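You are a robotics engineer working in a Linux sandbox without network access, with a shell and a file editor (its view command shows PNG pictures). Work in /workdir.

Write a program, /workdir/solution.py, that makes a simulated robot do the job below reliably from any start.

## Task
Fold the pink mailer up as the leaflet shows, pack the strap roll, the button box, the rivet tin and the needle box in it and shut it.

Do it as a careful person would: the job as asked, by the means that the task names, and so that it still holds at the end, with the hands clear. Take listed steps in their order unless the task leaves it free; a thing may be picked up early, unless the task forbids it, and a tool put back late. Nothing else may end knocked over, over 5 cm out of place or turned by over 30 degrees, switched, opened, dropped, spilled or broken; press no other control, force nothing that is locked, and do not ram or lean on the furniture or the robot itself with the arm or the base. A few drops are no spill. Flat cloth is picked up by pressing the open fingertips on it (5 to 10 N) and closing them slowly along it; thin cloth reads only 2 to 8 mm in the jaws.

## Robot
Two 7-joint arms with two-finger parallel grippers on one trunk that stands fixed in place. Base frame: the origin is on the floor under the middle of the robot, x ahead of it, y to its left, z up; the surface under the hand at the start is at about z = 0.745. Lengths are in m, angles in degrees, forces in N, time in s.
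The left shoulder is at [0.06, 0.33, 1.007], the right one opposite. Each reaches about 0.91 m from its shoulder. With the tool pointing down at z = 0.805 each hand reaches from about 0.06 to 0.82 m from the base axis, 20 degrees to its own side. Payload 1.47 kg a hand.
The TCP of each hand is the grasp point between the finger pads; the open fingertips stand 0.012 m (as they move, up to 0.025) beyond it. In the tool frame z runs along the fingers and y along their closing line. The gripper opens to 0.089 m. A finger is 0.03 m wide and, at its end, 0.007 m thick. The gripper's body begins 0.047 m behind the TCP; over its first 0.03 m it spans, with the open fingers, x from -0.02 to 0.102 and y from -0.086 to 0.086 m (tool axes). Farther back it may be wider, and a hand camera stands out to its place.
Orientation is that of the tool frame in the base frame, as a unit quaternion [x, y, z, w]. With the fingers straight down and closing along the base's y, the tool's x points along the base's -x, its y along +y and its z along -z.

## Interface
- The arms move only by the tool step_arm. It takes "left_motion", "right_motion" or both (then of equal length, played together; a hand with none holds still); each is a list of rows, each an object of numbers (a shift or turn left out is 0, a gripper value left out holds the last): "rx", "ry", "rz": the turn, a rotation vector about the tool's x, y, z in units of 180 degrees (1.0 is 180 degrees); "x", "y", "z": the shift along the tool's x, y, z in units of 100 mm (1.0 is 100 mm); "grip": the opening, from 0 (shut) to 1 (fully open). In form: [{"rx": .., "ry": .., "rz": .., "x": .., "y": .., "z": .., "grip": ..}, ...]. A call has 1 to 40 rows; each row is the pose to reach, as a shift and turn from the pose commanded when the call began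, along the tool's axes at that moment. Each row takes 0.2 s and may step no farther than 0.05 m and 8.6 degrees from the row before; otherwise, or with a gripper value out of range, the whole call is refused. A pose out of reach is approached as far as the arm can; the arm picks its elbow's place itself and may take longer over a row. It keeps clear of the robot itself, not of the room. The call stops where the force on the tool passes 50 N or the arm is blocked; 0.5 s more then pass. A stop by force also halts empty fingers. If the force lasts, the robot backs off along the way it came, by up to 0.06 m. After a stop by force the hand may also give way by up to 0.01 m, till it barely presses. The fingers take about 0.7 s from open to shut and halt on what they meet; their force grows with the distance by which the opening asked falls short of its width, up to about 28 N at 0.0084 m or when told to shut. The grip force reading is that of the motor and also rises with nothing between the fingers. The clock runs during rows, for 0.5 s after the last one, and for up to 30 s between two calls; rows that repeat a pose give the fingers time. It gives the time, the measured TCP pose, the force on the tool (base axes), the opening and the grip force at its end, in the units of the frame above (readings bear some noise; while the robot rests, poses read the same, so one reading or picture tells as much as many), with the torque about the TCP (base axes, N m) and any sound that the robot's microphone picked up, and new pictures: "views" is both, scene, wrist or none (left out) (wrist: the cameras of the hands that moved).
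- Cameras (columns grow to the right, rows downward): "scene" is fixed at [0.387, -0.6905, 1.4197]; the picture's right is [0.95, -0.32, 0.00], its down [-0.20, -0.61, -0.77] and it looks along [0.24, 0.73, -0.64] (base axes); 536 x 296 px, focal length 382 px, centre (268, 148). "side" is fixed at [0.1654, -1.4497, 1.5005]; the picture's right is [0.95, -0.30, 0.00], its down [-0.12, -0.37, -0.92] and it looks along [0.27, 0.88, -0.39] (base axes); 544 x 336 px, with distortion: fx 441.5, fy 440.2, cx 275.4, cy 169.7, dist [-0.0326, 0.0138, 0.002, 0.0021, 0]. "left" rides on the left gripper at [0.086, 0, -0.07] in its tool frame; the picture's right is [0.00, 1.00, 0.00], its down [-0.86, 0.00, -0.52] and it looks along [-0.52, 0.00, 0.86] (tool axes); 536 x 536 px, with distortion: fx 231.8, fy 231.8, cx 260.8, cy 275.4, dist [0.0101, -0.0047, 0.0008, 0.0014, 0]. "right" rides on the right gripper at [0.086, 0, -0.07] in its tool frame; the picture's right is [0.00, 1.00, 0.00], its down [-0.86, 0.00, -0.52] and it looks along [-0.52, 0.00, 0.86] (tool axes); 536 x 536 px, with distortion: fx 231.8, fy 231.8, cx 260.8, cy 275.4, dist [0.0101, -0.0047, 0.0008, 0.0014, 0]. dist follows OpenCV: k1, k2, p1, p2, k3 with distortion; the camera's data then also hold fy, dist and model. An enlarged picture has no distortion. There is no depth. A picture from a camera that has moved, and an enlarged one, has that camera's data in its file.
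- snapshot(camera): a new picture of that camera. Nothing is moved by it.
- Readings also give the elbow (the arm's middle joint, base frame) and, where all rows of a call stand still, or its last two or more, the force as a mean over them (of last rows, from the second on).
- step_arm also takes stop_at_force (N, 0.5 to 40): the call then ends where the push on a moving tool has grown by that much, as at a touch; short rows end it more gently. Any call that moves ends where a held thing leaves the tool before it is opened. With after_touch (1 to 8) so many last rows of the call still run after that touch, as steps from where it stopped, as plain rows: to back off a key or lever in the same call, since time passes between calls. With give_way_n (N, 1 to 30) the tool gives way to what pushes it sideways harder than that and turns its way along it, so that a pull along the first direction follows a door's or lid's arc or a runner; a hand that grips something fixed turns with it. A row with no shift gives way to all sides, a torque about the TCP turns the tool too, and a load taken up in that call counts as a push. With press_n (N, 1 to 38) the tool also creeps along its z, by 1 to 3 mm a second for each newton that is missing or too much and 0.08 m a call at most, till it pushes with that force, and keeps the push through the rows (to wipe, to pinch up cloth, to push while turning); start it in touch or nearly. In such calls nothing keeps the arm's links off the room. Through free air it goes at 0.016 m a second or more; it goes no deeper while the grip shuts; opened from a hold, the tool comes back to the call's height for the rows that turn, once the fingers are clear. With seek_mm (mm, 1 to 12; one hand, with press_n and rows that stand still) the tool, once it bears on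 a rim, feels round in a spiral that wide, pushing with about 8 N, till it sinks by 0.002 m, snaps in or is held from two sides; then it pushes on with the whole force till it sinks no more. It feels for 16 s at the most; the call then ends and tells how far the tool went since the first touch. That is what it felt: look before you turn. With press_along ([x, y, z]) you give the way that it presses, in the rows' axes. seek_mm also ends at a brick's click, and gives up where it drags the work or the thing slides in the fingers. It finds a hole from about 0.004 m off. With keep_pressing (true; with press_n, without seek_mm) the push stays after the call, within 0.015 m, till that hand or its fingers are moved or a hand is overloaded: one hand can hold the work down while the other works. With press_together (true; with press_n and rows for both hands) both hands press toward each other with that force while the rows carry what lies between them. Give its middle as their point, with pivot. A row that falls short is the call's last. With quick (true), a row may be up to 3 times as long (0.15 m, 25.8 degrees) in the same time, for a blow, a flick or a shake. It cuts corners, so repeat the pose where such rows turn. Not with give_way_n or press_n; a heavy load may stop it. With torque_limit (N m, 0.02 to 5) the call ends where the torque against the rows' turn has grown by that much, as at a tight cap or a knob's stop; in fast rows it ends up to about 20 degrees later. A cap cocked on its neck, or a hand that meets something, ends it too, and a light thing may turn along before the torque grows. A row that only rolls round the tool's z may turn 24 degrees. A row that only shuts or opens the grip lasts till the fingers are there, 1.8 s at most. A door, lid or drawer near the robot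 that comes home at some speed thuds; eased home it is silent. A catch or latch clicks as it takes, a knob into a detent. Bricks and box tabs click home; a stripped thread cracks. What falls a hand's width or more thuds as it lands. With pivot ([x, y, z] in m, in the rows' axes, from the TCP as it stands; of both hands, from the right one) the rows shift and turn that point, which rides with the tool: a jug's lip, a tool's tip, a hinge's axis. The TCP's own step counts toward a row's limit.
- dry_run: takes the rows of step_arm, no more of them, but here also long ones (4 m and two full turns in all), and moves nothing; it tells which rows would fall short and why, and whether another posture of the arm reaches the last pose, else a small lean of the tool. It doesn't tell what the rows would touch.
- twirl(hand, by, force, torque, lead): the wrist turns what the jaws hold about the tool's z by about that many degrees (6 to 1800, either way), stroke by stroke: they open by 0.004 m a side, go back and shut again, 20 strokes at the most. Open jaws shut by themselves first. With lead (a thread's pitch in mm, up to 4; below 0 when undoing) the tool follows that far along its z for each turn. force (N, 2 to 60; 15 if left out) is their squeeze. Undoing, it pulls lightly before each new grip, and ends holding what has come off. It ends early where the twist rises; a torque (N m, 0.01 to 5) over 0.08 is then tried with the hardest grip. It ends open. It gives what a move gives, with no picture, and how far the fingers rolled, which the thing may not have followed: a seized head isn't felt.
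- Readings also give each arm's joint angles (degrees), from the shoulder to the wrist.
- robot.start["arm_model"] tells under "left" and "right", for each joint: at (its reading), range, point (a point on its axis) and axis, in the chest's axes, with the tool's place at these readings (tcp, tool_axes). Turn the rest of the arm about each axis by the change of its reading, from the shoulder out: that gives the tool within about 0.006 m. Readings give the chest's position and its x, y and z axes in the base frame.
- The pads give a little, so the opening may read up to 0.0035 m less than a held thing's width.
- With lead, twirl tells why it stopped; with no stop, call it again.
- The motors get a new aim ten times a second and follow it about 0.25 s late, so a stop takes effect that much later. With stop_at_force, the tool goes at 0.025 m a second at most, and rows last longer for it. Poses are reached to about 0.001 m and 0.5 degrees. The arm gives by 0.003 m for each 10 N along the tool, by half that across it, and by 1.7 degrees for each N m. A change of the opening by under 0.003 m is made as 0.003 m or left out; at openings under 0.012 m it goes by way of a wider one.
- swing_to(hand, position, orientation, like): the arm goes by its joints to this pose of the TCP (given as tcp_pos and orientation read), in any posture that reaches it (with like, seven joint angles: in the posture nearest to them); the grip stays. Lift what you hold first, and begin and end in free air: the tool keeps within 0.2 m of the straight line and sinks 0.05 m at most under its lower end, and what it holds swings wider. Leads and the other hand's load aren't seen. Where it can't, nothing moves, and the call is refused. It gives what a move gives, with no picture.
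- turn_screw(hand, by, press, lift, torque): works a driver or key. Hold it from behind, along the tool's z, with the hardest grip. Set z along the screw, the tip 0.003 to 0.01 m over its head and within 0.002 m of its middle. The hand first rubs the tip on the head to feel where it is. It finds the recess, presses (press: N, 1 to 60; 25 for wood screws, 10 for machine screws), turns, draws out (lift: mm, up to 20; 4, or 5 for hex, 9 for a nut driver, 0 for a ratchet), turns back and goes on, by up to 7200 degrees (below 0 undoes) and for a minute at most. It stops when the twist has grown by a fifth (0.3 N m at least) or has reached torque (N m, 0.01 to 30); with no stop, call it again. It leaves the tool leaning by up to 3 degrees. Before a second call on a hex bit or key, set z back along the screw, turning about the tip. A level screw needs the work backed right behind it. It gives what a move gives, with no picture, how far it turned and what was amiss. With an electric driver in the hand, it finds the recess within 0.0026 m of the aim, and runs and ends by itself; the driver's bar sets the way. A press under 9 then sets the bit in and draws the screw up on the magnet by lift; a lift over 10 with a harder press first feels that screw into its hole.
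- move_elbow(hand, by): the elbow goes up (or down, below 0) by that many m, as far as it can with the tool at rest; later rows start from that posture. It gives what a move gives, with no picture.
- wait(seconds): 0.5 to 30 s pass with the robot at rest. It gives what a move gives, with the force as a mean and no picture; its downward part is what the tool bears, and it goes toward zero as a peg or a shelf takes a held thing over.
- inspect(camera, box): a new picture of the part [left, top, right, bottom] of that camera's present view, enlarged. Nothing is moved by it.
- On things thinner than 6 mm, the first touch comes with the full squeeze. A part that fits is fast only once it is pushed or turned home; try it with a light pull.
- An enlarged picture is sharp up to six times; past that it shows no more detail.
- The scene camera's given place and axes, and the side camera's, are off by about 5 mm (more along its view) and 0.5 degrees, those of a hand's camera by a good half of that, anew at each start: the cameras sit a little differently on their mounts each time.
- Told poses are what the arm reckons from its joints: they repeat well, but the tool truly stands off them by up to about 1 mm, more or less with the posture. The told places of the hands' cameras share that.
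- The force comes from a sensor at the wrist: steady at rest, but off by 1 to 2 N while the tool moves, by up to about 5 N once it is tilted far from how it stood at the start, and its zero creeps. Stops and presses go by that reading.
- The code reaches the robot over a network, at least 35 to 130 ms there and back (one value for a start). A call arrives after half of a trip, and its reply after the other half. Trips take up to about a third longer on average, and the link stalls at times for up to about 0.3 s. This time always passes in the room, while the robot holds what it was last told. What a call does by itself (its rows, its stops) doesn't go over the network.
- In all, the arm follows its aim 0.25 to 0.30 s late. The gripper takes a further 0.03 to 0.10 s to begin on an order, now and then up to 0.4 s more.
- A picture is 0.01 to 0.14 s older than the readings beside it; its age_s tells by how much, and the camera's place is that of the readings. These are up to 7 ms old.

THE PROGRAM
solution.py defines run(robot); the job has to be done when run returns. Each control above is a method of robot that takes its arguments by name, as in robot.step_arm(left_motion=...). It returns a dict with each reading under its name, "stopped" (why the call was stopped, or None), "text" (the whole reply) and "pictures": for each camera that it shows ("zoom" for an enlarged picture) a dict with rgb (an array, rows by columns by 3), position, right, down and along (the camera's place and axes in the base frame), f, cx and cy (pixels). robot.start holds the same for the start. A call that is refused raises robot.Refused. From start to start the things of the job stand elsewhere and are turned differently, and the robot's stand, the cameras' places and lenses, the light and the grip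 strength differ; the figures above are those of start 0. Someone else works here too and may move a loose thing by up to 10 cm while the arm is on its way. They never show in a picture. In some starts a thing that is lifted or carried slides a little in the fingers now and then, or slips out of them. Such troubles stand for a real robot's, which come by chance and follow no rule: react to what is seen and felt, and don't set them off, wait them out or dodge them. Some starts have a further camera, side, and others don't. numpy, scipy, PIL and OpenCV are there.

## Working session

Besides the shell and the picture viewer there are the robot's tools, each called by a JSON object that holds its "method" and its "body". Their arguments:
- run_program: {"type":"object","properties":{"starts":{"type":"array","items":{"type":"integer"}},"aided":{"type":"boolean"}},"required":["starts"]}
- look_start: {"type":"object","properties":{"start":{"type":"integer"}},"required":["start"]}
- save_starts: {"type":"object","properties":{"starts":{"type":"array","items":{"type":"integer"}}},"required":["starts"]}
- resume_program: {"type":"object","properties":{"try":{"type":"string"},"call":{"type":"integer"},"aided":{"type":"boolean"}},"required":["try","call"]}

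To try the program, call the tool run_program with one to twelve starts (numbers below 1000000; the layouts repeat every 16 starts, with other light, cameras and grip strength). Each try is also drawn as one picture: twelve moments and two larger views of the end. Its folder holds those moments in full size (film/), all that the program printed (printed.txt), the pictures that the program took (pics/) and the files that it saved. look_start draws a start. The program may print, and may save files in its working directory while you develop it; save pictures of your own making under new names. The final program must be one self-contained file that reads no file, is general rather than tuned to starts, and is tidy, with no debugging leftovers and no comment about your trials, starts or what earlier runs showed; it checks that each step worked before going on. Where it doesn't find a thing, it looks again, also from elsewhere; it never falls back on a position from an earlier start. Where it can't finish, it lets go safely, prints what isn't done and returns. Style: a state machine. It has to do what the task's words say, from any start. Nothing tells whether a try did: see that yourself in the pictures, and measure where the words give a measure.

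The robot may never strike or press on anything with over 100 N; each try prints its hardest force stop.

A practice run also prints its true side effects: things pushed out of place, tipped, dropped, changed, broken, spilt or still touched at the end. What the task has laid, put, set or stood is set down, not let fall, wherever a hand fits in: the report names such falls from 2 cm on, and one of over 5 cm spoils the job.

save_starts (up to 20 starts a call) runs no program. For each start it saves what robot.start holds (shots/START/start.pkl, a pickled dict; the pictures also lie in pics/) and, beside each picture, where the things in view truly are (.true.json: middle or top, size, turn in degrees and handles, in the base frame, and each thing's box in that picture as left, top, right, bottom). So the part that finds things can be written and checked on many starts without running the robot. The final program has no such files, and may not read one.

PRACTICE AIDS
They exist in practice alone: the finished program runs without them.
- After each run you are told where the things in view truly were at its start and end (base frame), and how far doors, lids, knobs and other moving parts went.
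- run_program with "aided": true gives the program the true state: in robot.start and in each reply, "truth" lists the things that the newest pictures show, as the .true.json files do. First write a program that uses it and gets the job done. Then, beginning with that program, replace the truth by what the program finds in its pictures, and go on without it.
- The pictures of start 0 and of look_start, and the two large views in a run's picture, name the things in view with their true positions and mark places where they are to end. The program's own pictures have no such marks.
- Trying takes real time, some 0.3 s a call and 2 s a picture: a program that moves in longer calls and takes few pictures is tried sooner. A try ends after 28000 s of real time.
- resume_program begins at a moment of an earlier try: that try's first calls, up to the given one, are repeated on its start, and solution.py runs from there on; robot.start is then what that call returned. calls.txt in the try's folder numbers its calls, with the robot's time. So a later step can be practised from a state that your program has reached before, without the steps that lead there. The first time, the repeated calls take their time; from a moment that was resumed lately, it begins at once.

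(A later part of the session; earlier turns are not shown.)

```bash
cd /workdir; cat dev/job2.py
```

```text
# ---------------------------------------------------------------- the job

STEPS = {"survey": "finding the flat mailer", "front_wall": "raising the front wall", "place": "creasing the front wall",
         "back_wall": "raising the back wall", "ears": "turning the ears in", "flaps": "raising the side flaps",
         "sides": "rolling the side walls over", "pack": "packing", "check_contents": "checking the contents",
         "wings": "folding the lid's wings", "tuck": "folding the tuck flap", "shut": "shutting the lid"}
TRIES = 5
LOOKOUT = (-55, 175, 135, 40, 165)      # from where a hand watches the mailer: u, v, z, opening and roll
LEAN = 25                               # the holder leans out of the other hand's way


class Job:
    """Each state is a method that returns the name of the next one, or raises Trouble."""

    def __init__(self, robot):
        self.robot, self.rig = robot, Rig(robot)
        self.model, self.tables = {}, {}            # the mailer and the cameras as last seen; the table's colour in each camera
        self.loose, self.doubtful = [], []          # creases fitted at every look, and those that a step has just worked on
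        self.goal, self.worker = None, 1            # where to fold, and the hand that does the one-sided steps
        self.holder, self.held = None, None         # the hand on the front wall, and where it holds the mailer
        self.lean = LEAN
        self.curled = {}                            # for each side flap that was rolled, the number of clicks heard before
        self.rolled, self.winged = [], []           # the sides whose walls and wings are done
        self.spots, self.packed = {}, []            # where the items were last seen, and which of them are in
        self.item, self.taken = None, None          # the item at hand, and where it was picked up
        self.pending, self.troubles = None, []

    @property
    def box(self):
        return Frame(self.model["x"], self.model["y"], self.model["yaw"])

    # ---- looking

    def view(self, s, hide=()):
        hand = HANDS[s]
        picture = self.robot.snapshot(camera=hand)["pictures"][hand]
        other = arm_balls(self.rig.measured(-s), 1000 * self.rig.read(-s, "elbow")) + list(hide)
        view = View(hand, picture, self.rig.measured(s), self.tables.get(hand), other).mount(self.model)
        self.tables[hand] = view.table
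        return view

    def look(self, *sides):
        """Brings the model up to date from the cameras of these hands."""
        things = [(self.box.point([*ITEMS[name].place, 12]), max(ITEMS[name].size) / 2 + 6) for name in self.packed]
        things += [(self.rig.aim[self.rig.carrier].p - 25 * UP, 45)] if self.rig.carrier else []
        views = [self.view(s, things) for s in sides]
        model = refit(views, self.model, self.loose, self.doubtful)
        self.seen(views, model)  # dbg
        if mismatch(views, model) > .25:
            raise Trouble("the mailer does not look as it should")
        self.model, self.doubtful = model, []
        return views

    def expect(self, angles):
        """Notes the angles at which creases should end; the next look tests them."""
        self.model.update(angles)
        self.loose += [name for name in angles if name not in self.loose]
        self.doubtful += [name for name in angles if name not in self.doubtful]

    def fix(self, angles):
        """Notes the angles of creases that can't move any more."""
        self.model.update(angles)
        self.loose = [name for name in self.loose if name not in angles]
        self.doubtful = [name for name in self.doubtful if name not in angles]

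    def inside(self, spot):
        return spot is not None and np.all(np.abs(self.box.local(spot.origin)[:2]) < [60, 88])

    # ---- getting about

    def hover(self, s, u, v, z, width, roll):
        return self.box.pose(s, [u, v, z], leaning(roll=roll), width)

    def lookout(self, s):
        return self.hover(s, *LOOKOUT)

    def sidelong(self, s):
        """From where a hand sees the lid and its flaps in profile."""
        return self.box.pose(s, [0, 200, 190], leaning(40, 0, 180), 0)

    def aside(self, s):
        return self.box.pose(s, [-20, 215, 110], leaning(45, 0, 180), 0)

    def gate(self, s, pose):
        """This pose, moved to the free space beside the box through which a hand passes between box and tray."""
        return Pose(self.box.point([-50, 235, 135], s), pose.R, pose.width)

    def fly(self, s, *poses):
        """A brisk move through downward poses."""
        self.rig.travel({s: [step for a, b in zip((self.rig.aim[s], *poses), poses) for step in unwound(s, a, b)]})

    def park(self, s):
        """Brings a hand to its lookout, round the lid."""
        if np.linalg.norm(self.rig.aim[s].p - self.lookout(s).p) > 15:
            self.fly(s, self.gate(s, self.rig.aim[s]), self.gate(s, self.lookout(s)), self.lookout(s))

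    def spread(self, x, y, z):
        """Both hands look down from either side of a place, with the arms in an easy posture."""
        poses = {s: Frame(x, y, 0).pose(s, [0, 150, z], leaning(roll=15), JAW) for s in HANDS}
        for s in sorted(HANDS, key=lambda s: -s * y):
            self.rig.swing(s, poses[s].shifted([0, 60 * s, 50]))
        self.rig.travel({s: [pose] * 2 for s, pose in poses.items()})

    # ---- holding the mailer

    def pinched(self, s):
        """Whether there is one layer of card between the pads."""
        return 1.5 < self.rig.measured(s).width < 5.5

    def grip(self, wall=88, width=0, reach=35):
        return wall_grip(self.held, self.holder, self.lean, wall, width, reach)

    def hold(self, s, lean=LEAN, watch=LOOKOUT, stray=40):
        """One hand pinches the front wall from above while the other watches, and draws a mailer that has strayed to the work place."""
        rig = self.rig
        if (self.holder, self.lean) == (s, lean) and self.pinched(s):
            rig.travel({-s: [self.hover(-s, *watch)] * 2})
        else:
            self.release()
            above = wall_grip(self.box, s, lean, 88, 40, 110)
            rig.travel({s: [self.hover(s, -70, 180, 140, 40, 90), above, above], -s: [self.hover(-s, *watch)]})
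            self.look(-s)
            wall = self.model["front"]
            rig.go(s, *[wall_grip(self.box, s, lean, wall, 40, reach) for reach in (85, 35)])
            self.pinch_front(s, lean, wall)
        self.look(-s)
        flap_ends = [(0, 230, 0), (0, -230, 0)]
        if np.abs(self.box.point(flap_ends) - self.goal.point(flap_ends)).max() > stray:
            self.held = self.goal
            self.model.update(x=self.goal.origin[0], y=self.goal.origin[1], yaw=self.goal.yaw)
            rig.move({s: [self.grip()], -s: [self.hover(-s, *watch)]}, step=20, swing=5)
            self.look(-s)

    def pinch_front(self, s, lean, wall):
        self.rig.go(s, *[wall_grip(self.box, s, lean, wall, width, 35) for width in (22, 12, 0, 0)])
        if not self.pinched(s):
            raise Trouble("the front wall is not between the pads")
        self.holder, self.held, self.lean = s, self.box, lean
        self.model["front"] = 88
        self.rig.go(s, self.grip())

    def release(self):
        """Eases the front wall to where it stands by itself, and lets go of it."""
        if self.holder:
            rest = self.model["front"] = 88 if self.rolled else 80
            s, way = self.holder, [self.grip(rest, width) for width in (0, 34, 34)] + [self.grip(rest, 34, 110)]
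            self.holder = None
            self.rig.go(s, *way)

    # ---- finding the blank and raising its front wall

    def survey(self):
        for x in (None, 460, 560, 380):
            if x:
                self.spread(x, 0, 280)
            self.tables = {}
            views = [self.view(s) for s in HANDS]
            found = find_blank(views)
            if found:
                break
        else:
            raise Trouble("the flat mailer is not in sight")
        self.model = fit(views, found, ["x", "y", "yaw"], (8, 4, 4))
        self.spread(self.model["x"] + 25, self.model["y"], 200)
        steady = self.look(*HANDS)
        views += steady
        for roll in (90, 165):
            before = self.box.origin
            self.rig.travel({s: [self.hover(s, -55, 175, 135, 40, roll)] * 2 for s in HANDS})
            views += self.look(*HANDS)
            steady = views[-2:] + (steady if np.linalg.norm(self.box.origin - before) < 15 else [])
        for hand in HANDS.values():
            self.model = calibrate([view for view in steady if view.hand == hand], self.model)
        self.seen(steady[:2], self.model)  # dbg
        self.say("mounts " + str([round(float(self.model[h + " " + n]), 1) for h in HANDS.values() for n in MOUNT]))  # dbg
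        views = [view.mount(self.model) for view in views]
        self.spots = {name: find_item(views, item)[0] for name, item in ITEMS.items()}
        edge = find_table_edge(views)
        self.goal = work_place(self.model, edge, find_tray_rims(views, edge))
        self.say("goal %s %s" % (self.goal.origin, edge))  # dbg
        self.worker = 1 if self.goal.origin[1] > 45 else -1
        self.expect({"front": 0})
        return "front_wall"

    def front_wall(self):
        """Raises the front wall while the other hand holds the floor down, and takes it in the jaws."""
        rig, s = self.rig, -self.worker
        if self.model["front"] > 60:
            return "place"
        rig.travel({-s: [floor_presser(self.box, -s, 110)] * 2, s: [self.hover(s, -100, 110, 130, 76, 70)]})
        self.look(s)
        rig.move({s: [wall_lifter(self.box, s, 0, 8, rise) for rise in (70, 30, 6)], -s: [floor_presser(self.box, -s, z) for z in (80, 40, 9)]})
        level = self.feel_table(s)
        for lifts in range(6):
            self.press_floor(-s)
            if self.model["front"] > 14:
                break
            if lifts:
                rig.go(s, *[wall_lifter(self.box, s, 0, 8, rise) for rise in (30, 6, level)])
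            self.lift_edge(s, level)
            self.look(s)
        box, wall = self.box, self.model["front"]
        if wall <= 14:
            raise Trouble("the front wall keeps slipping off the finger")
        self.expect({"front": 88})
        ready = wall_raiser(box, s, wall, wall, 9)
        rig.go(s, ready.shifted(40 * UP), ready, *[wall_raiser(box, s, a, wall) for a in (wall, *span(wall, 88, 6))])
        self.pinch_front(s, LEAN, 88)
        rig.go(-s, rig.aim[-s].shifted(12 * UP), rig.aim[-s].shifted(90 * UP - 60 * s * box.R[:, 1]))
        self.look(-s)
        return "place"

    def feel_table(self, s):
        """Sets the near fingertip firmly on the table before the front wall's edge; tells how much higher than reckoned it is then."""
        rig = self.rig
        idle = rig.force(s)[2]
        for depth in (2, 3.5, 5):
            rig.go(s, *[wall_lifter(self.box, s, 0, 8, -depth)] * 2, step=3)
            if rig.force(s)[2] - idle > 1.5:
                break
        level = rig.measured(s).p[2] - wall_lifter(self.box, s, 0).p[2]
        self.say("level %.1f" % level)  # dbg
        if level > 1.6:
            raise Trouble("the finger did not reach the table beside the front wall")
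        level -= 1.2
        rig.go(s, wall_lifter(self.box, s, 0, 8, level))
        return level

    def press_floor(self, s):
        """One hand presses the floor down with shut fingers, and draws it towards the robot so that a push from there won't shift it."""
        rig, wanted = self.rig, self.box.R @ [5.5, 0, 27]
        if rig.force(s)[2] < 3 and not rig.go(s, floor_presser(self.box, s, -4), step=3, stop_at_force=3):
            raise Trouble("the floor was not felt")
        for give in (.5, .4, .4, .4):
            missing = wanted - rig.force(s)
            if np.linalg.norm(missing) > 2:
                rig.go(s, rig.aim[s].shifted(-give * missing - .2 * missing[2] * self.box.R[:, 0]), step=3)

    def lift_edge(self, s, level):
        """Presses a pad on the cut edge of the front wall and carries that edge up by friction, so that the crease begins to set."""
        rig, box, wall = self.rig, self.box, 0
        inward, sideways = box.R[:, 0], box.R[:, 1]
        rig.press(s, inward, 11.5, [wall_lifter(box, s, 0, gap, level) for gap in (4, *[2] * 8)])
        self.say("edge " + str(((rig.aim[s].p - wall_lifter(box, s, 0).p) @ box.R).round(1)) + str((rig.force(s) @ box.R).round(1)))  # dbg
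        if -rig.force(s) @ inward < 5:
            raise Trouble("the front wall's edge was not felt")
        self.expect({"front": 15})
        for angles in ([1, 3, 5, 7.5, 10], [12.5, 15, 17.5, 20, 23, 26], [30, 34, 38, 42, 46, 50]):
            if np.linalg.norm(rig.force(s)) > 3:
                drift = .5 * (rig.force(s) @ sideways) * sideways
                offset = rig.aim[s].p + drift - wall_lifter(box, s, wall).p
                middle, wall = (wall + angles[-1]) / 2, angles[-1]
                rig.press(s, cos(middle) * inward - sin(middle) * UP, 11.5, [wall_lifter(box, s, a).shifted(offset) for a in angles])
        rig.go(s, rig.aim[s].shifted(-45 * inward), self.hover(s, -100, 70, 110, 76, 90))

    def place(self):
        """Draws the blank by its front wall to where it is to be folded, and bends that wall far past upright."""
        rig, s = self.rig, -self.worker
        self.hold(s, watch=(40, 215, 150, 40, 170), stray=4)
        rig.go(s, *map(self.grip, span(88, 134, 6)), slack=12)
        rig.wait(4)
        rig.go(s, *map(self.grip, span(134, 88, 8)))
        if not self.pinched(s):
            raise Trouble("the front wall slipped out of the jaws")
        return "back_wall"

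    # ---- the back wall and the ears

    def back_wall(self):
        """Takes a back ear in the jaws and folds the wall far past upright by it."""
        rig, s = self.rig, self.worker
        if self.model.get("back", 0) > 72:
            return "ears"
        self.hold(-s, 0, (40, 170, 120, 40, 160))
        box, wall = self.box, max(self.model.get("back", 0), 0)
        self.take_ear(s, wall)
        self.expect({"back": 88, **{f"{hand} {end} ear": 0 for hand in HANDS.values() for end in WALLS.values()}})
        rig.go(s, *[wall_folder(box, s, a) for a in span(wall, max(wall + 6, 60), 6)])
        self.release()
        rig.travel({-s: [self.hover(-s, -60, 260, 150, 40, 90), self.hover(-s, -55, 270, 150, 40, 165)]})
        rig.unwind(-s)
        rig.go(s, *[wall_folder(box, s, a) for a in span(max(wall + 6, 60), 149, 6)], slack=12)
        self.say("over " + str(rig.read(s, "joint angles")))  # dbg
        rig.wait(25)
        rig.go(s, *[ear_grip(box, s, a, np.interp(a, [88, 116, 145], [0, -2, -22])) for a in span(149, 92, 7)], ear_grip(box, s, 92, 0, 30, under=False))
        rig.go(s, rig.aim[s].shifted(-70 * rig.aim[s].R[:, 2]))
        rig.travel({s: [rig.aim[s].shifted(box.R @ [0, 50 * s, 10]), self.hover(s, -55, 250, 150, 40, 165)]})
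        rig.unwind(s)
        rig.travel({hand: [self.lookout(hand)] for hand in HANDS})
< truncated lines 292-439 >
... rig.press(s, -UP, 27, [side_clamp(box, s, 62)] * 8)
        self.say("pressed")  # dbg
        if rig.clicks == self.curled[s]:
            raise Trouble("the tabs of a side wall do not click in")

    # ---- packing

    def tries(self, name):
        return self.troubles.count(("pack", name))

    def pack(self):
        """The items go in as listed; one that keeps giving trouble waits till its neighbour is out of the way."""
        self.item = min((name for name in ITEMS if name not in self.packed), key=lambda name: self.tries(name) // 3, default=None)
        return "fetch" if self.item else "check_contents"

    def peek(self):
        """A picture of the inside of the box."""
        s = self.worker
        for hand in HANDS:
            self.park(hand)
        self.fly(s, self.hover(s, -40, 150, 140, 0, 90), self.hover(s, -15, 60, 140, 0, 90))
        view = self.view(s)
        self.fly(s, self.hover(s, -40, 150, 140, 0, 90), self.lookout(s))
        return view

    def search(self, name):
        """Looks for an item from several places over both sides of the table, then in the box."""
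        for u, v, roll in ((60, 300, 45), (-60, 230, 90), (160, 330, 100), (-40, 260, 0)):
            for s in HANDS:
                self.fly(s, self.gate(s, self.rig.aim[s]), self.hover(s, u, v, 200, JAW, roll))
            spot, error = find_item([self.view(s) for s in HANDS], ITEMS[name])
            if error < 4.5:
                return spot
        return find_item([self.peek()], ITEMS[name], TABLE + CARD)[0]

    def nearer(self, spot):
        return 1 if self.box.local(spot.origin)[1] > 0 else -1

    def fetch(self):
        """Comes down over an item, looking again on the way till it lies still."""
        rig, name, item = self.rig, self.item, ITEMS[self.item]
        spot = self.spots.pop(name, None) or self.search(name)
        if not spot:
            raise Trouble(f"the {name} is not in sight")
        if self.inside(spot):
            self.packed.append(name)
            return "pack"
        s = self.nearer(spot)
        self.park(-s)
        route = [self.gate(s, rig.aim[s])] if self.box.local(rig.aim[s].p, s)[1] < 230 else []
        for rise in (120, *[55] * 5):
            aimed = facing(item, spot, s, self.spots, self.tries(name))
            self.fly(s, *route, item_grip(item, aimed, s, rise, GAP))
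            view = self.view(s)
            spot, error = find_item([view], item)
            self.say("item %s %s e %.1f" % (name, spot and (spot.origin.round(1), round(aimed.yaw)), error) + str([(t["centre"], round(t["tilt"])) for t in rig.reply.get("truth", []) if t["name"] == name]))  # dbg
            if not spot:
                raise Trouble(f"the {name} is no longer where it was")
            self.note_others(view)
            moved = np.linalg.norm(spot.origin - aimed.origin)
            route = [rig.aim[s].shifted((120 - rise) * UP)] if moved > 25 else []
            self.taken = Frame(*spot.origin[:2], aimed.yaw + (0 if item.round else (spot.yaw - aimed.yaw + 90) % 180 - 90), TRAY)
            self.say("room %.1f" % finger_room(item, self.taken, self.spots))  # dbg
            if rise < 120 and moved < 5 and error < 3 and finger_room(item, self.taken, self.spots) > 0:
                break
        return "lift"

    def note_others(self, view):
        for name in self.spots:
            spot, error = find_item([view], ITEMS[name])
            if error < 2.5:
                self.spots[name] = spot

    def lift(self):
        """Lowers the jaws round the item, not quite so far if a finger meets the tray's rim, and takes it up."""
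        rig, item, spot = self.rig, ITEMS[self.item], self.taken
        s, rise = self.nearer(spot), 0
        rig.go(s, item_grip(item, spot, s, 24, GAP))
        if rig.go(s, item_grip(item, spot, s, 0, GAP), step=5, stop_at_force=4):
            rise = max(rig.aim[s].p[2] - item_grip(item, spot, s, 0, GAP).p[2], 0) + 1.5
        self.say("close at %.1f" % rise)  # dbg
        if rise > 8:
            raise Trouble(f"a finger came down on something instead of beside the {self.item}")
        rig.go(s, *[item_grip(item, spot, s, rise, gap) for gap in (GAP, 7, 2, None, None)])
        rig.carrier = s
        self.check_grip()
        rig.go(s, item_grip(item, spot, s, 105))
        self.check_grip()
        return "stow"

    def gripped(self):
        return -7 < self.rig.measured(self.rig.carrier).width - ITEMS[self.item].width < 4

    def check_grip(self):
        if not self.gripped():
            raise Trouble(f"the {self.item} is not in the jaws")

    def stow(self):
        """Carries the item round the lid and sets it down on the floor by touch, a little aside if it meets a neighbour."""
        rig, s, item = self.rig, self.rig.carrier, ITEMS[self.item]

        def spot(du=0, dv=0):
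            return Frame(*self.box.point([item.place[0] + du, item.place[1] + dv, 0])[:2], self.box.yaw, TABLE + CARD)
        back = min(12 - item.place[0], 0)
        self.fly(s, self.gate(s, item_grip(item, spot(), s)))
        self.check_grip()
        self.look(-s)
        rig.go(s, item_grip(item, spot(back - 10), s, 100), item_grip(item, spot(back), s, 72))
        if rig.go(s, item_grip(item, spot(back), s, 42), item_grip(item, spot(), s, 26), step=5, stop_at_force=7):
            raise Trouble(f"the {self.item} caught on the way into the box")
        for shift in ((0, 0), (-5, 0), (5, 0), (0, -6), (0, 6), (0, 0)):
            rise = self.lower(spot(*shift))
            if rise < 10:
                break
        self.check_grip()
        self.packed.append(self.item)
        self.let_down(spot(*shift), rise)
        rig.go(s, item_grip(item, spot(back), s, 72, 8), item_grip(item, spot(back - 10), s, 110, 8))
        self.fly(s, self.gate(s, rig.aim[s]))
        return "pack"

    def lower(self, spot):
        """Lowers the item in the jaws till it touches; tells how high above the spot that is."""
        rig, s, item = self.rig, self.rig.carrier, ITEMS[self.item]
        rig.go(s, item_grip(item, spot, s, 26))
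        rig.go(s, item_grip(item, spot, s, -4), step=4, stop_at_force=3)
        self.say("set down %.1f w %.1f" % (rig.measured(s).p[2] - item_grip(item, spot, s).p[2], rig.measured(s).width))  # dbg
        return max(rig.measured(s).p[2] - item_grip(item, spot, s).p[2], 0)

    def let_down(self, spot, rise):
        """Opens the jaws from an item that stands on something, and lifts them off it."""
        s, item, self.rig.carrier = self.rig.carrier, ITEMS[self.item], None
        self.rig.go(s, *[item_grip(item, spot, s, rise, gap) for gap in (None, 0, 4, 8, 8)], item_grip(item, spot, s, rise + 30, 8))

    def check_contents(self):
        """An item that doesn't show in the box is fetched again if it shows anywhere else."""
        view = self.peek()
        for name, item in ITEMS.items():
            spot, error = find_item([view], item, TABLE + CARD)  # dbg
            self.say("in box %s %s %.1f" % (name, spot and self.box.local(spot.origin).round(1), error) + str([self.box.local(1000 * np.array(t["centre"])).round() for t in self.rig.reply.get("truth", []) if t["name"] == name]))  # dbg
            if not self.inside(find_item([view], item, TABLE + CARD)[0]):
                spot = self.spots[name] = self.search(name)
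                if spot and not self.inside(spot):
                    self.packed.remove(name)
                    raise Trouble(f"the {name} is not in the box")
        for s in HANDS:
            self.park(s)
        self.look(*HANDS)
        return "wings"

    # ---- the lid

    def wings(self):
        """Folds each wing of the lid almost flat on to it, so that it stays square."""
        rig = self.rig
        for s in (self.worker, -self.worker):
            if s not in self.winged:
                self.hold(-s)
                box, name = self.box, HANDS[s] + " wing"
                ready = wing_folder(box, s, 0, 14)
                rig.travel({s: [self.hover(s, -20, 215, 140, 14, 100), ready.shifted(box.R @ [0, 60 * s, 10])]})
                self.expect({name: 93})
                rig.move({s: [ready, *[wing_folder(box, s, a) for a in (*span(0, 90, 10), *span(90, 168, 8))]],
                          -s: [self.grip().shifted(-2 * UP)]})
                rig.wait(3)
                self.say("wing over w %.1f" % rig.measured(s).width)  # dbg
                rig.go(s, *[wing_folder(box, s, a, 6) for a in span(168, 90, 13)], wing_folder(box, s, 90, 70))
                rig.travel({s: [self.hover(s, -20, 215, 140, 40, 100), self.sidelong(s)]})
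                self.look(s, -s)
                if self.model[name] < 80:
                    raise Trouble("a wing is not folded")
                self.winged.append(s)
                self.fix({name: 93})
        return "tuck"

    def tuck(self):
        """Pinches the tuck flap from the side and rolls it forwards, which creases both it and the lid."""
        rig, s = self.rig, self.worker
        self.release()
        rig.travel({-s: [self.hover(-s, -55, 215, 150, 0, 150), self.sidelong(-s)], s: [self.sidelong(s)]})
        self.look(s, -s)
        box, start = self.box, np.array([self.model.get("lid", 0), self.model.get("tuck", 0)])
        bent, rest = np.array([55, 85]), np.array([32, 48])
        rig.travel({s: [self.hover(s, -20, 215, 170, 40, 220), tuck_grip(box, s, *start, 40, 150)]})
        rig.go(s, *[tuck_grip(box, s, *start, width) for width in (40, 22, 12, 0, 0)])
        if not self.pinched(s):
            raise Trouble("the tuck flap is not between the pads")
        self.expect(dict(zip(("lid", "tuck"), rest)))
        rig.go(s, *[tuck_grip(box, s, *start + t * (bent - start)) for t in span(0, 1, .05)])
        rig.wait(3)
        rig.go(s, *[tuck_grip(box, s, *bent + t * (rest - bent)) for t in span(0, 1, .125)], *[tuck_grip(box, s, *rest, 24, v) for v in (58, 58, 150)])
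        rig.travel({s: [self.sidelong(s)]})
        self.look(s, -s)
        if self.model["tuck"] < 25:
            raise Trouble("the tuck flap is not creased")
        return "shut"

    def shut(self):
        """One hand backs the box while the other bends the tuck flap in behind the front wall and presses the lid down."""
        rig, s = self.rig, self.worker
        box, lid, tuck = self.box.moved(-3, 0), self.model["lid"], self.model["tuck"]
        if lid < 66:
            approach = [tuck_driver(box, s, lid, tuck, gap=gap) for gap in (38, 25, 15, 8, 2)]
            steps = ((40, 52), (48, 56), (53, 70), (55, 88), (57, 109, 3, 74), (63, 111, 10, 62), (70, 107, 20, 50))
            drive = [tuck_driver(box, s, max(angle, min(lid, 55)), *step, gap=-3) for angle, *step in steps]
        else:
            approach, drive = [lid_presser(box, s, lid, 80, 20, 54, gap) for gap in (60, 30, 15, 8, 4)], []
        drive += [lid_presser(box, s, *step) for step in ((75, 80, 20, 54), (80, 85, 16, 58), (86, 88, 13, 58), (95, 90, 13, 58)) if step[0] > lid]
        behind = box_backer(box, -s, 28).shifted(box.R @ [0, -50 * s, 50])
        rig.travel({-s: [self.hover(-s, 60, 200, 130, 0, 180), behind], s: [self.hover(s, -40, 175, 215, 80, 120), approach[0]]})
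        rig.move({-s: [box_backer(box, -s, gap) for gap in (16, 9, 4, 0)], s: approach[1:]})
        self.expect({"lid": 90, "tuck": 90})
        if rig.go(s, *drive, step=4, stop_at_force=22):
            raise Trouble("something is in the lid's way")
        self.say("pressed lid")  # dbg
        rig.wait(10)
        rig.move({s: [lid_presser(box, s, 90, 90, 13, 58, gap) for gap in (5, 15, 80)], -s: [behind]})
        rig.travel({hand: [self.hover(hand, -20, 215, 170, 0, 150), self.sidelong(hand)] for hand in HANDS})
        rig.wait(3)
        self.look(*HANDS)
        if self.model["lid"] < 84:
            raise Trouble("the lid does not stay shut")
        rig.travel({hand: [self.hover(hand, -70, 230, 200, 40, 165)] for hand in HANDS})
        print("The mailer is folded, packed and shut.")
        return "done"

    # ---- setbacks

    def setback(self, state):
        """The state that follows a trouble: each step, and the packing of each item, is tried a few times."""
        if state != "recover":
            self.pending = state if state in STEPS and state != "check_contents" else "pack"
        self.troubles.append((self.pending, self.item))
        if self.troubles.count(self.troubles[-1]) >= TRIES:
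            return "give_up"
        return "survey" if self.pending == "survey" else "recover"

    def recover(self):
        """Lets go of everything and looks afresh."""
        self.let_go()
        self.rig.travel({s: [self.sidelong(s) if self.winged else self.lookout(s)] for s in HANDS})
        self.look(*HANDS)
        return self.pending

    def let_go(self):
        """Puts back what is carried and draws both hands clear, the holder last."""
        rig = self.rig
        if rig.carrier and self.gripped():
            s, item = rig.carrier, ITEMS[self.item]
            if self.box.local(rig.aim[s].p, s)[1] < 235:
                rig.go(s, rig.aim[s].shifted(self.box.R @ [-12, 0, max(TABLE + 125 - rig.aim[s].p[2], 0)]))
                self.fly(s, self.gate(s, rig.aim[s]))
            self.fly(s, item_grip(item, self.taken, s, 105))
            self.let_down(self.taken, self.lower(self.taken))
            self.spots[self.item] = self.taken
        rig.carrier = None
        for s in sorted(HANDS, key=lambda s: s == self.holder):
            if s == self.holder:
                self.release()
            self.withdraw(s)

    def withdraw(self, s):
        """Opens a little, backs off along the fingers and goes to free air beside the box."""
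        rig, now, free = self.rig, self.rig.measured(s), self.hover(s, -55, 260, 180, 40, 110)
        rig.resync(s)
        opened = now.shifted(0, min(now.width + 12, JAW) if now.width > 1.5 else 0)
        away = np.clip(TABLE + 200 - now.p[2], 0, 75) if now.R[2, 2] < -.5 else 75
        rig.go(s, opened, opened, opened.shifted(-away * now.R[:, 2]), slack=np.inf)
        rig.go(s, Pose(free.p, upright(now), opened.width), slack=np.inf)
        rig.swing(s, free)

    def give_up(self):
        try:
            if self.goal:
                self.let_go()
        except (Trouble, self.robot.Refused) as trouble:
            print(f"The hands could not be drawn clear: {trouble}")
        left = list(STEPS)[list(STEPS).index(self.pending):]
        unpacked = ", ".join(name for name in ITEMS if name not in self.packed)
        print("Not done: " + "; ".join(f"packing the {unpacked}" if step == "pack" and unpacked else STEPS[step] for step in left) + ".")
        return "done"


def run(robot):
    job, state = Job(robot), "survey"
    while state != "done":
        try:
            state = getattr(job, state)()
        except (Trouble, robot.Refused) as trouble:
            print(f"{state}: {trouble}")
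            state = job.setback(state)
```

{"method": "run_program", "body": {"starts": [205,210,127,117,124,154,200,201,203,204,208,211], "aided": true}}

```text
start 205: the program ran to its end; ended at 589 s after 302 calls; force stops 0; side effects: none; picture: runs/076_start205/film.png
truly, at the start (base frame, m): pink mailer middle [0.485, -0.081, 0.746], turned -71.0 degrees; strap roll middle [0.596, 0.268, 0.76], turned -99.0 degrees; pink mailer inside top [0.489, -0.079, 0.748], turned -71.0 degrees; button box middle [0.508, 0.286, 0.759], turned -104.0 degrees; rivet tin middle [0.603, -0.405, 0.759], turned -77.0 degrees; needle box middle [0.515, -0.422, 0.758], turned -82.0 degrees; trim tray middle [0.552, 0.277, 0.75], turned -102.0 degrees; pink mailer left inner wall middle [0.42, 0.107, 0.746], turned to 0.0 degrees (shut 90.0, open 0.0); pink mailer left back ear middle [0.532, 0.065, 0.746], turned to 0.0 degrees (shut 90.0, open 0.0); pink mailer left wall top middle [0.431, 0.075, 0.746], turned to 0.0 degrees (shut 90.0, open 0.0); pink mailer left outer wall middle [0.443, 0.042, 0.746], turned to 0.0 degrees (shut 90.0, open 0.0); pink mailer left lid wing middle [0.624, 0.085, 0.746], turned to 0.0 degrees (shut 90.0, open 0.0); pink mailer right front ear middle [0.439, -0.226, 0.746], turned to -0.0 degrees (shut 90.0, open 0.0); pink mailer front wall middle [0.398, -0.111, 0.746], turned to 0.0 degrees (shut 90.0, open 0.0); pink mailer right outer wall middle [0.528, -0.203, 0.746], turned to 0.0 degrees (shut 90.0, open 0.0); pink mailer right wall top middle [0.54, -0.236, 0.746], turned to 0.0 degrees (shut 90.0, open 0.0)
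truly, at the end (base frame, m): pink mailer middle [0.485, -0.077, 0.746], turned -84.0 degrees; strap roll middle [0.513, -0.036, 0.758], turned -134.0 degrees; pink mailer inside top [0.489, -0.077, 0.748], turned -84.0 degrees; button box middle [0.455, -0.039, 0.757], turned 94.0 degrees; rivet tin middle [0.523, -0.109, 0.757], turned -31.0 degrees; needle box middle [0.466, -0.118, 0.756], turned -84.0 degrees; pink mailer right wall top middle [0.494, -0.172, 0.809], turned to 90.8 degrees (shut 90.0, open 0.0); pink mailer left wall top middle [0.476, 0.017, 0.809], turned to 92.4 degrees (shut 90.0, open 0.0); pink mailer right front ear middle [0.46, -0.175, 0.777], turned to 89.5 degrees (shut 90.0, open 0.0); pink mailer left front ear middle [0.442, 0.014, 0.777], turned to 89.5 degrees (shut 90.0, open 0.0); pink mailer right outer wall middle [0.494, -0.175, 0.778], turned to 89.6 degrees (shut 90.0, open 0.0); pink mailer left outer wall middle [0.475, 0.021, 0.778], turned to 89.6 degrees (shut 90.0, open 0.0); pink mailer right lid wing middle [0.493, -0.162, 0.784], turned to 95.6 degrees (shut 90.0, open 0.0); pink mailer left lid wing middle [0.477, 0.007, 0.784], turned to 95.7 degrees (shut 90.0, open 0.0); pink mailer right inner wall middle [0.494, -0.168, 0.778], turned to 88.5 degrees (shut 90.0, open 0.0); pink mailer left inner wall middle [0.476, 0.014, 0.778], turned to 86.9 degrees (shut 90.0, open 0.0)
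truly, parts that move: pink mailer left inner wall turns from 90 (shut) to 0 (open) degrees: 0 at the start, 0 to 109.2 on the way, 86.9 at the end; pink mailer left back ear turns from 90 (shut) to 0 (open) degrees: 0 at the start, -10.1 to 157.1 on the way, 89.6 at the end; pink mailer left wall top turns from 90 (shut) to 0 (open) degrees: 0 at the start, 0 to 98.3 on the way, 92.4 at the end; pink mailer left outer wall turns from 90 (shut) to 0 (open) degrees: 0 at the start, 0 to 90.4 on the way, 89.6 at the end; pink mailer left lid wing turns from 90 (shut) to 0 (open) degrees: 0 at the start, 0 to 167.9 on the way, 95.7 at the end; pink mailer right front ear turns from 90 (shut) to 0 (open) degrees: -0 at the start, -0 to 161.8 on the way, 89.5 at the end; pink mailer front wall turns from 90 (shut) to 0 (open) degrees: 0 at the start, 0 to 133.9 on the way, 89.2 at the end; pink mailer right outer wall turns from 90 (shut) to 0 (open) degrees: 0 at the start, 0 to 90.4 on the way, 89.6 at the end
The mailer is folded, packed and shut.

start 210: the program ran to its end; ended at 575 s after 302 calls; force stops 0; side effects: none; picture: runs/076_start210/film.png
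truly, at the start (base frame, m): pink mailer middle [0.436, 0.052, 0.746], turned -107.0 degrees; strap roll middle [0.542, 0.392, 0.76], turned -82.0 degrees; pink mailer inside top [0.44, 0.051, 0.748], turned -107.0 degrees; button box middle [0.452, 0.384, 0.759], turned -88.0 degrees; rivet tin middle [0.551, -0.307, 0.759], turned -69.0 degrees; needle box middle [0.466, -0.335, 0.758], turned -75.0 degrees; pink mailer left front ear middle [0.383, 0.195, 0.746], turned to -0.0 degrees (shut 90.0, open 0.0); pink mailer left wall top middle [0.483, 0.21, 0.746], turned to 0.0 degrees (shut 90.0, open 0.0); pink mailer right inner wall middle [0.379, -0.139, 0.746], turned to 0.0 degrees (shut 90.0, open 0.0); pink mailer left outer wall middle [0.473, 0.176, 0.746], turned to 0.0 degrees (shut 90.0, open 0.0); pink mailer left inner wall middle [0.493, 0.243, 0.746], turned to 0.0 degrees (shut 90.0, open 0.0); pink mailer right wall top middle [0.389, -0.106, 0.746], turned to 0.0 degrees (shut 90.0, open 0.0); pink mailer right back ear middle [0.489, -0.092, 0.746], turned to 0.0 degrees (shut 90.0, open 0.0); pink mailer right outer wall middle [0.399, -0.073, 0.746], turned to 0.0 degrees (shut 90.0, open 0.0); pink mailer front wall middle [0.347, 0.078, 0.746], turned to 0.0 degrees (shut 90.0, open 0.0); pink mailer right lid wing middle [0.582, -0.107, 0.746], turned to 0.0 degrees (shut 90.0, open 0.0)
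truly, at the end (base frame, m): pink mailer middle [0.477, 0.041, 0.746], turned -91.0 degrees; strap roll middle [0.506, 0.078, 0.758], turned -120.0 degrees; pink mailer inside top [0.481, 0.041, 0.748], turned -91.0 degrees; button box middle [0.449, 0.079, 0.757], turned 88.0 degrees; rivet tin middle [0.51, 0.007, 0.757], turned -29.0 degrees; needle box middle [0.453, 0.002, 0.756], turned -90.0 degrees; pink mailer left wall top middle [0.478, 0.136, 0.809], turned to 91.5 degrees (shut 90.0, open 0.0); pink mailer right wall top middle [0.475, -0.054, 0.809], turned to 91.2 degrees (shut 90.0, open 0.0); pink mailer right front ear middle [0.441, -0.053, 0.777], turned to 89.5 degrees (shut 90.0, open 0.0); pink mailer left front ear middle [0.444, 0.137, 0.777], turned to 89.5 degrees (shut 90.0, open 0.0); pink mailer left outer wall middle [0.478, 0.14, 0.778], turned to 89.6 degrees (shut 90.0, open 0.0); pink mailer right outer wall middle [0.475, -0.057, 0.778], turned to 89.6 degrees (shut 90.0, open 0.0); pink mailer left inner wall middle [0.478, 0.133, 0.778], turned to 87.8 degrees (shut 90.0, open 0.0); pink mailer right lid wing middle [0.475, -0.043, 0.784], turned to 96.0 degrees (shut 90.0, open 0.0); pink mailer right inner wall middle [0.475, -0.05, 0.778], turned to 88.1 degrees (shut 90.0, open 0.0); pink mailer left lid wing middle [0.478, 0.124, 0.784], turned to 99.0 degrees (shut 90.0, open 0.0)
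truly, parts that move: pink mailer left front ear turns from 90 (shut) to 0 (open) degrees: -0 at the start, -0.4 to 167.1 on the way, 89.5 at the end; pink mailer left wall top turns from 90 (shut) to 0 (open) degrees: 0 at the start, 0 to 98.4 on the way, 91.5 at the end; pink mailer right inner wall turns from 90 (shut) to 0 (open) degrees: 0 at the start, 0 to 109.1 on the way, 88.1 at the end; pink mailer left outer wall turns from 90 (shut) to 0 (open) degrees: 0 at the start, 0 to 90.4 on the way, 89.6 at the end; pink mailer left inner wall turns from 90 (shut) to 0 (open) degrees: 0 at the start, 0 to 106.8 on the way, 87.8 at the end; pink mailer right wall top turns from 90 (shut) to 0 (open) degrees: 0 at the start, 0 to 98.3 on the way, 91.2 at the end; pink mailer right back ear turns from 90 (shut) to 0 (open) degrees: 0 at the start, -10.9 to 153.7 on the way, 89.6 at the end; pink mailer right outer wall turns from 90 (shut) to 0 (open) degrees: 0 at the start, 0 to 90.4 on the way, 89.6 at the end
The mailer is folded, packed and shut.

start 127: the program ran to its end; ended at 574 s after 296 calls; force stops 0; side effects: none; picture: runs/076_start127/film.png
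truly, at the start (base frame, m): pink mailer middle [0.553, 0.03, 0.746], turned -82.0 degrees; strap roll middle [0.673, 0.368, 0.76], turned -111.0 degrees; pink mailer inside top [0.557, 0.031, 0.748], turned -82.0 degrees; button box middle [0.591, 0.404, 0.759], turned -116.0 degrees; rivet tin middle [0.658, -0.337, 0.759], turned -89.0 degrees; needle box middle [0.568, -0.335, 0.758], turned -94.0 degrees; pink mailer left front ear middle [0.444, 0.138, 0.746], turned to -0.0 degrees (shut 90.0, open 0.0); pink mailer left wall top middle [0.529, 0.193, 0.746], turned to 0.0 degrees (shut 90.0, open 0.0); pink mailer left inner wall middle [0.524, 0.227, 0.746], turned to 0.0 degrees (shut 90.0, open 0.0); pink mailer left outer wall middle [0.534, 0.159, 0.746], turned to 0.0 degrees (shut 90.0, open 0.0); pink mailer front wall middle [0.461, 0.017, 0.746], turned to 0.0 degrees (shut 90.0, open 0.0); pink mailer left back ear middle [0.626, 0.165, 0.746], turned to 0.0 degrees (shut 90.0, open 0.0); pink mailer back wall middle [0.645, 0.044, 0.746], turned to -0.0 degrees (shut 90.0, open 0.0); trim tray middle [0.632, 0.386, 0.75], turned -114.0 degrees; pink mailer right front ear middle [0.48, -0.104, 0.746], turned to -0.0 degrees (shut 90.0, open 0.0); pink mailer left lid wing middle [0.72, 0.166, 0.746], turned to 0.0 degrees (shut 90.0, open 0.0)
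truly, at the end (base frame, m): pink mailer middle [0.49, 0.003, 0.746], turned -87.0 degrees; strap roll middle [0.522, 0.041, 0.758], turned -151.0 degrees; pink mailer inside top [0.494, 0.003, 0.748], turned -87.0 degrees; button box middle [0.468, 0.04, 0.757], turned 91.0 degrees; rivet tin middle [0.527, -0.029, 0.757], turned -44.0 degrees; needle box middle [0.468, -0.036, 0.756], turned -87.0 degrees; pink mailer right wall top middle [0.495, -0.092, 0.809], turned to 91.7 degrees (shut 90.0, open 0.0); pink mailer left wall top middle [0.486, 0.098, 0.809], turned to 92.6 degrees (shut 90.0, open 0.0); pink mailer right front ear middle [0.46, -0.094, 0.777], turned to 89.5 degrees (shut 90.0, open 0.0); pink mailer left front ear middle [0.452, 0.096, 0.777], turned to 89.5 degrees (shut 90.0, open 0.0); pink mailer right outer wall middle [0.495, -0.096, 0.778], turned to 89.6 degrees (shut 90.0, open 0.0); pink mailer left outer wall middle [0.486, 0.101, 0.778], turned to 89.6 degrees (shut 90.0, open 0.0); pink mailer right lid wing middle [0.494, -0.082, 0.784], turned to 95.9 degrees (shut 90.0, open 0.0); pink mailer right inner wall middle [0.495, -0.088, 0.778], turned to 87.7 degrees (shut 90.0, open 0.0); pink mailer left lid wing middle [0.487, 0.087, 0.784], turned to 95.7 degrees (shut 90.0, open 0.0); pink mailer left inner wall middle [0.486, 0.094, 0.778], turned to 86.8 degrees (shut 90.0, open 0.0)
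truly, parts that move: pink mailer left front ear turns from 90 (shut) to 0 (open) degrees: -0 at the start, -0.1 to 168.4 on the way, 89.5 at the end; pink mailer left wall top turns from 90 (shut) to 0 (open) degrees: 0 at the start, 0 to 98.3 on the way, 92.6 at the end; pink mailer left inner wall turns from 90 (shut) to 0 (open) degrees: 0 at the start, 0 to 108.7 on the way, 86.8 at the end; pink mailer left outer wall turns from 90 (shut) to 0 (open) degrees: 0 at the start, 0 to 90.4 on the way, 89.6 at the end; pink mailer front wall turns from 90 (shut) to 0 (open) degrees: 0 at the start, 0 to 134.2 on the way, 89.2 at the end; pink mailer left back ear turns from 90 (shut) to 0 (open) degrees: 0 at the start, -10.5 to 154.6 on the way, 89.6 at the end; pink mailer back wall turns from 90 (shut) to 0 (open) degrees: -0 at the start, -0 to 145.8 on the way, 91.2 at the end; pink mailer right front ear turns from 90 (shut) to 0 (open) degrees: -0 at the start, -0.1 to 162.6 on the way, 89.5 at the end
The mailer is folded, packed and shut.

start 117: the program ran to its end; ended at 650 s after 367 calls; force stops 0; side effects: none; picture: runs/076_start117/film.png
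truly, at the start (base frame, m): pink mailer middle [0.588, 0.014, 0.746], turned -92.0 degrees; strap roll middle [0.653, 0.358, 0.76], turned -108.0 degrees; pink mailer inside top [0.592, 0.014, 0.748], turned -92.0 degrees; button box middle [0.569, 0.39, 0.759], turned -113.0 degrees; rivet tin middle [0.634, -0.345, 0.759], turned -98.0 degrees; needle box middle [0.546, -0.328, 0.758], turned -104.0 degrees; pink mailer right front ear middle [0.492, -0.105, 0.746], turned to -0.0 degrees (shut 90.0, open 0.0); pink mailer right wall top middle [0.582, -0.151, 0.746], turned to 0.0 degrees (shut 90.0, open 0.0); pink mailer right inner wall middle [0.581, -0.185, 0.746], turned to 0.0 degrees (shut 90.0, open 0.0); pink mailer right outer wall middle [0.583, -0.116, 0.746], turned to 0.0 degrees (shut 90.0, open 0.0); pink mailer front wall middle [0.495, 0.017, 0.746], turned to 0.0 degrees (shut 90.0, open 0.0); pink mailer left front ear middle [0.501, 0.139, 0.746], turned to -0.0 degrees (shut 90.0, open 0.0); pink mailer right back ear middle [0.675, -0.112, 0.746], turned to 0.0 degrees (shut 90.0, open 0.0); notions tray middle [0.59, -0.337, 0.75], turned -101.0 degrees; pink mailer left wall top middle [0.594, 0.178, 0.746], turned to 0.0 degrees (shut 90.0, open 0.0); pink mailer left outer wall middle [0.592, 0.144, 0.746], turned to 0.0 degrees (shut 90.0, open 0.0)
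truly, at the end (base frame, m): pink mailer middle [0.491, 0.013, 0.746], turned -86.0 degrees; strap roll middle [0.521, 0.054, 0.758], turned -145.0 degrees; pink mailer inside top [0.495, 0.014, 0.748], turned -86.0 degrees; button box middle [0.463, 0.051, 0.757], turned 93.0 degrees; rivet tin middle [0.528, -0.017, 0.757], turned -82.0 degrees; needle box middle [0.471, -0.027, 0.756], turned -85.0 degrees; pink mailer right wall top middle [0.498, -0.082, 0.809], turned to 92.7 degrees (shut 90.0, open 0.0); pink mailer left wall top middle [0.483, 0.108, 0.809], turned to 93.2 degrees (shut 90.0, open 0.0); pink mailer right front ear middle [0.463, -0.084, 0.777], turned to 89.5 degrees (shut 90.0, open 0.0); pink mailer left front ear middle [0.449, 0.106, 0.777], turned to 89.5 degrees (shut 90.0, open 0.0); pink mailer right outer wall middle [0.498, -0.085, 0.778], turned to 89.6 degrees (shut 90.0, open 0.0); pink mailer left outer wall middle [0.483, 0.112, 0.778], turned to 89.6 degrees (shut 90.0, open 0.0); pink mailer right lid wing middle [0.497, -0.071, 0.784], turned to 96.2 degrees (shut 90.0, open 0.0); pink mailer right inner wall middle [0.497, -0.078, 0.778], turned to 86.7 degrees (shut 90.0, open 0.0); pink mailer left lid wing middle [0.484, 0.098, 0.784], turned to 95.6 degrees (shut 90.0, open 0.0); pink mailer left inner wall middle [0.484, 0.104, 0.778], turned to 86.2 degrees (shut 90.0, open 0.0)
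truly, parts that move: pink mailer right front ear turns from 90 (shut) to 0 (open) degrees: -0 at the start, -0 to 163.2 on the way, 89.5 at the end; pink mailer right wall top turns from 90 (shut) to 0 (open) degrees: 0 at the start, 0 to 98.7 on the way, 92.7 at the end; pink mailer right inner wall turns from 90 (shut) to 0 (open) degrees: 0 at the start, 0 to 106.5 on the way, 86.7 at the end; pink mailer right outer wall turns from 90 (shut) to 0 (open) degrees: 0 at the start, 0 to 90.4 on the way, 89.6 at the end; pink mailer front wall turns from 90 (shut) to 0 (open) degrees: 0 at the start, 0 to 133.7 on the way, 89.3 at the end; pink mailer left front ear turns from 90 (shut) to 0 (open) degrees: -0 at the start, -0 to 167.8 on the way, 89.5 at the end; pink mailer right back ear turns from 90 (shut) to 0 (open) degrees: 0 at the start, -23.6 to 153.9 on the way, 89.6 at the end; pink mailer left wall top turns from 90 (shut) to 0 (open) degrees: 0 at the start, 0 to 98.5 on the way, 93.2 at the end
404 lift TROUBLE the item slipped out of the jaws
442 lift TROUBLE the rivet tin is not in the jaws
The mailer is folded, packed and shut.

start 124: the program ran to its end; ended at 565 s after 294 calls; force stops 0; side effects: none; picture: runs/076_start124/film.png
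truly, at the start (base frame, m): pink mailer middle [0.487, 0.047, 0.746], turned -76.0 degrees; strap roll middle [0.541, 0.429, 0.76], turned -83.0 degrees; pink mailer inside top [0.491, 0.048, 0.748], turned -76.0 degrees; button box middle [0.451, 0.422, 0.759], turned -88.0 degrees; rivet tin middle [0.551, -0.266, 0.759], turned -74.0 degrees; needle box middle [0.463, -0.287, 0.758], turned -80.0 degrees; pink mailer right front ear middle [0.427, -0.094, 0.746], turned to -0.0 degrees (shut 90.0, open 0.0); pink mailer right inner wall middle [0.534, -0.147, 0.746], turned to 0.0 degrees (shut 90.0, open 0.0); pink mailer right wall top middle [0.526, -0.113, 0.746], turned to 0.0 degrees (shut 90.0, open 0.0); pink mailer right outer wall middle [0.518, -0.08, 0.746], turned to 0.0 degrees (shut 90.0, open 0.0); notions tray middle [0.507, -0.277, 0.75], turned -77.0 degrees; pink mailer front wall middle [0.397, 0.025, 0.746], turned to 0.0 degrees (shut 90.0, open 0.0); pink mailer right back ear middle [0.605, -0.05, 0.746], turned to 0.0 degrees (shut 90.0, open 0.0); pink mailer left inner wall middle [0.44, 0.24, 0.746], turned to 0.0 degrees (shut 90.0, open 0.0); pink mailer left wall top middle [0.448, 0.207, 0.746], turned to 0.0 degrees (shut 90.0, open 0.0); pink mailer left outer wall middle [0.456, 0.173, 0.746], turned to 0.0 degrees (shut 90.0, open 0.0)
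truly, at the end (base frame, m): pink mailer middle [0.483, 0.089, 0.746], turned -92.0 degrees; strap roll middle [0.514, 0.121, 0.758], turned -120.0 degrees; pink mailer inside top [0.487, 0.089, 0.748], turned -92.0 degrees; button box middle [0.461, 0.126, 0.757], turned 88.0 degrees; rivet tin middle [0.517, 0.058, 0.757], turned -35.0 degrees; needle box middle [0.46, 0.054, 0.756], turned -90.0 degrees; pink mailer right wall top middle [0.48, -0.006, 0.809], turned to 91.2 degrees (shut 90.0, open 0.0); pink mailer left wall top middle [0.486, 0.185, 0.809], turned to 91.5 degrees (shut 90.0, open 0.0); pink mailer left front ear middle [0.452, 0.186, 0.777], turned to 89.5 degrees (shut 90.0, open 0.0); pink mailer right front ear middle [0.445, -0.004, 0.777], turned to 89.5 degrees (shut 90.0, open 0.0); pink mailer right outer wall middle [0.48, -0.009, 0.778], turned to 89.6 degrees (shut 90.0, open 0.0); pink mailer left outer wall middle [0.486, 0.188, 0.778], turned to 89.6 degrees (shut 90.0, open 0.0); pink mailer right lid wing middle [0.48, 0.005, 0.784], turned to 95.1 degrees (shut 90.0, open 0.0); pink mailer left lid wing middle [0.486, 0.175, 0.784], turned to 94.6 degrees (shut 90.0, open 0.0); pink mailer right inner wall middle [0.48, -0.002, 0.778], turned to 88.1 degrees (shut 90.0, open 0.0); pink mailer left inner wall middle [0.486, 0.181, 0.778], turned to 87.9 degrees (shut 90.0, open 0.0)
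truly, parts that move: pink mailer right front ear turns from 90 (shut) to 0 (open) degrees: -0 at the start, -0.1 to 166.1 on the way, 89.5 at the end; pink mailer right inner wall turns from 90 (shut) to 0 (open) degrees: 0 at the start, 0 to 109.1 on the way, 88.1 at the end; pink mailer right wall top turns from 90 (shut) to 0 (open) degrees: 0 at the start, 0 to 98.5 on the way, 91.2 at the end; pink mailer right outer wall turns from 90 (shut) to 0 (open) degrees: 0 at the start, -0.2 to 90.5 on the way, 89.6 at the end; pink mailer front wall turns from 90 (shut) to 0 (open) degrees: 0 at the start, 0 to 134 on the way, 89.2 at the end; pink mailer right back ear turns from 90 (shut) to 0 (open) degrees: 0 at the start, -10.7 to 156.3 on the way, 89.6 at the end; pink mailer left inner wall turns from 90 (shut) to 0 (open) degrees: 0 at the start, 0 to 109.2 on the way, 87.9 at the end; pink mailer left wall top turns from 90 (shut) to 0 (open) degrees: 0 at the start, 0 to 93.8 on the way, 91.5 at the end
The mailer is folded, packed and shut.

start 154: the program ran to its end; ended at 572 s after 296 calls; force stops 0; side effects: none; picture: runs/076_start154/film.png
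truly, at the start (base frame, m): pink mailer middle [0.395, 0.012, 0.746], turned -97.0 degrees; strap roll middle [0.51, 0.338, 0.76], turned -92.0 degrees; pink mailer inside top [0.399, 0.011, 0.748], turned -97.0 degrees; button box middle [0.421, 0.345, 0.759], turned -97.0 degrees; rivet tin middle [0.495, -0.32, 0.759], turned -92.0 degrees; needle box middle [0.406, -0.312, 0.758], turned -97.0 degrees; pink mailer left wall top middle [0.416, 0.175, 0.746], turned to 0.0 degrees (shut 90.0, open 0.0); pink mailer left inner wall middle [0.42, 0.209, 0.746], turned to 0.0 degrees (shut 90.0, open 0.0); pink mailer left outer wall middle [0.412, 0.141, 0.746], turned to 0.0 degrees (shut 90.0, open 0.0); pink mailer left back ear middle [0.501, 0.122, 0.746], turned to 0.0 degrees (shut 90.0, open 0.0); pink mailer left front ear middle [0.32, 0.145, 0.746], turned to -0.0 degrees (shut 90.0, open 0.0); trim tray middle [0.465, 0.341, 0.75], turned -95.0 degrees; pink mailer right outer wall middle [0.378, -0.117, 0.746], turned to 0.0 degrees (shut 90.0, open 0.0); pink mailer right wall top middle [0.374, -0.152, 0.746], turned to 0.0 degrees (shut 90.0, open 0.0); pink mailer right inner wall middle [0.37, -0.186, 0.746], turned to 0.0 degrees (shut 90.0, open 0.0); pink mailer left lid wing middle [0.593, 0.098, 0.746], turned to 0.0 degrees (shut 90.0, open 0.0)
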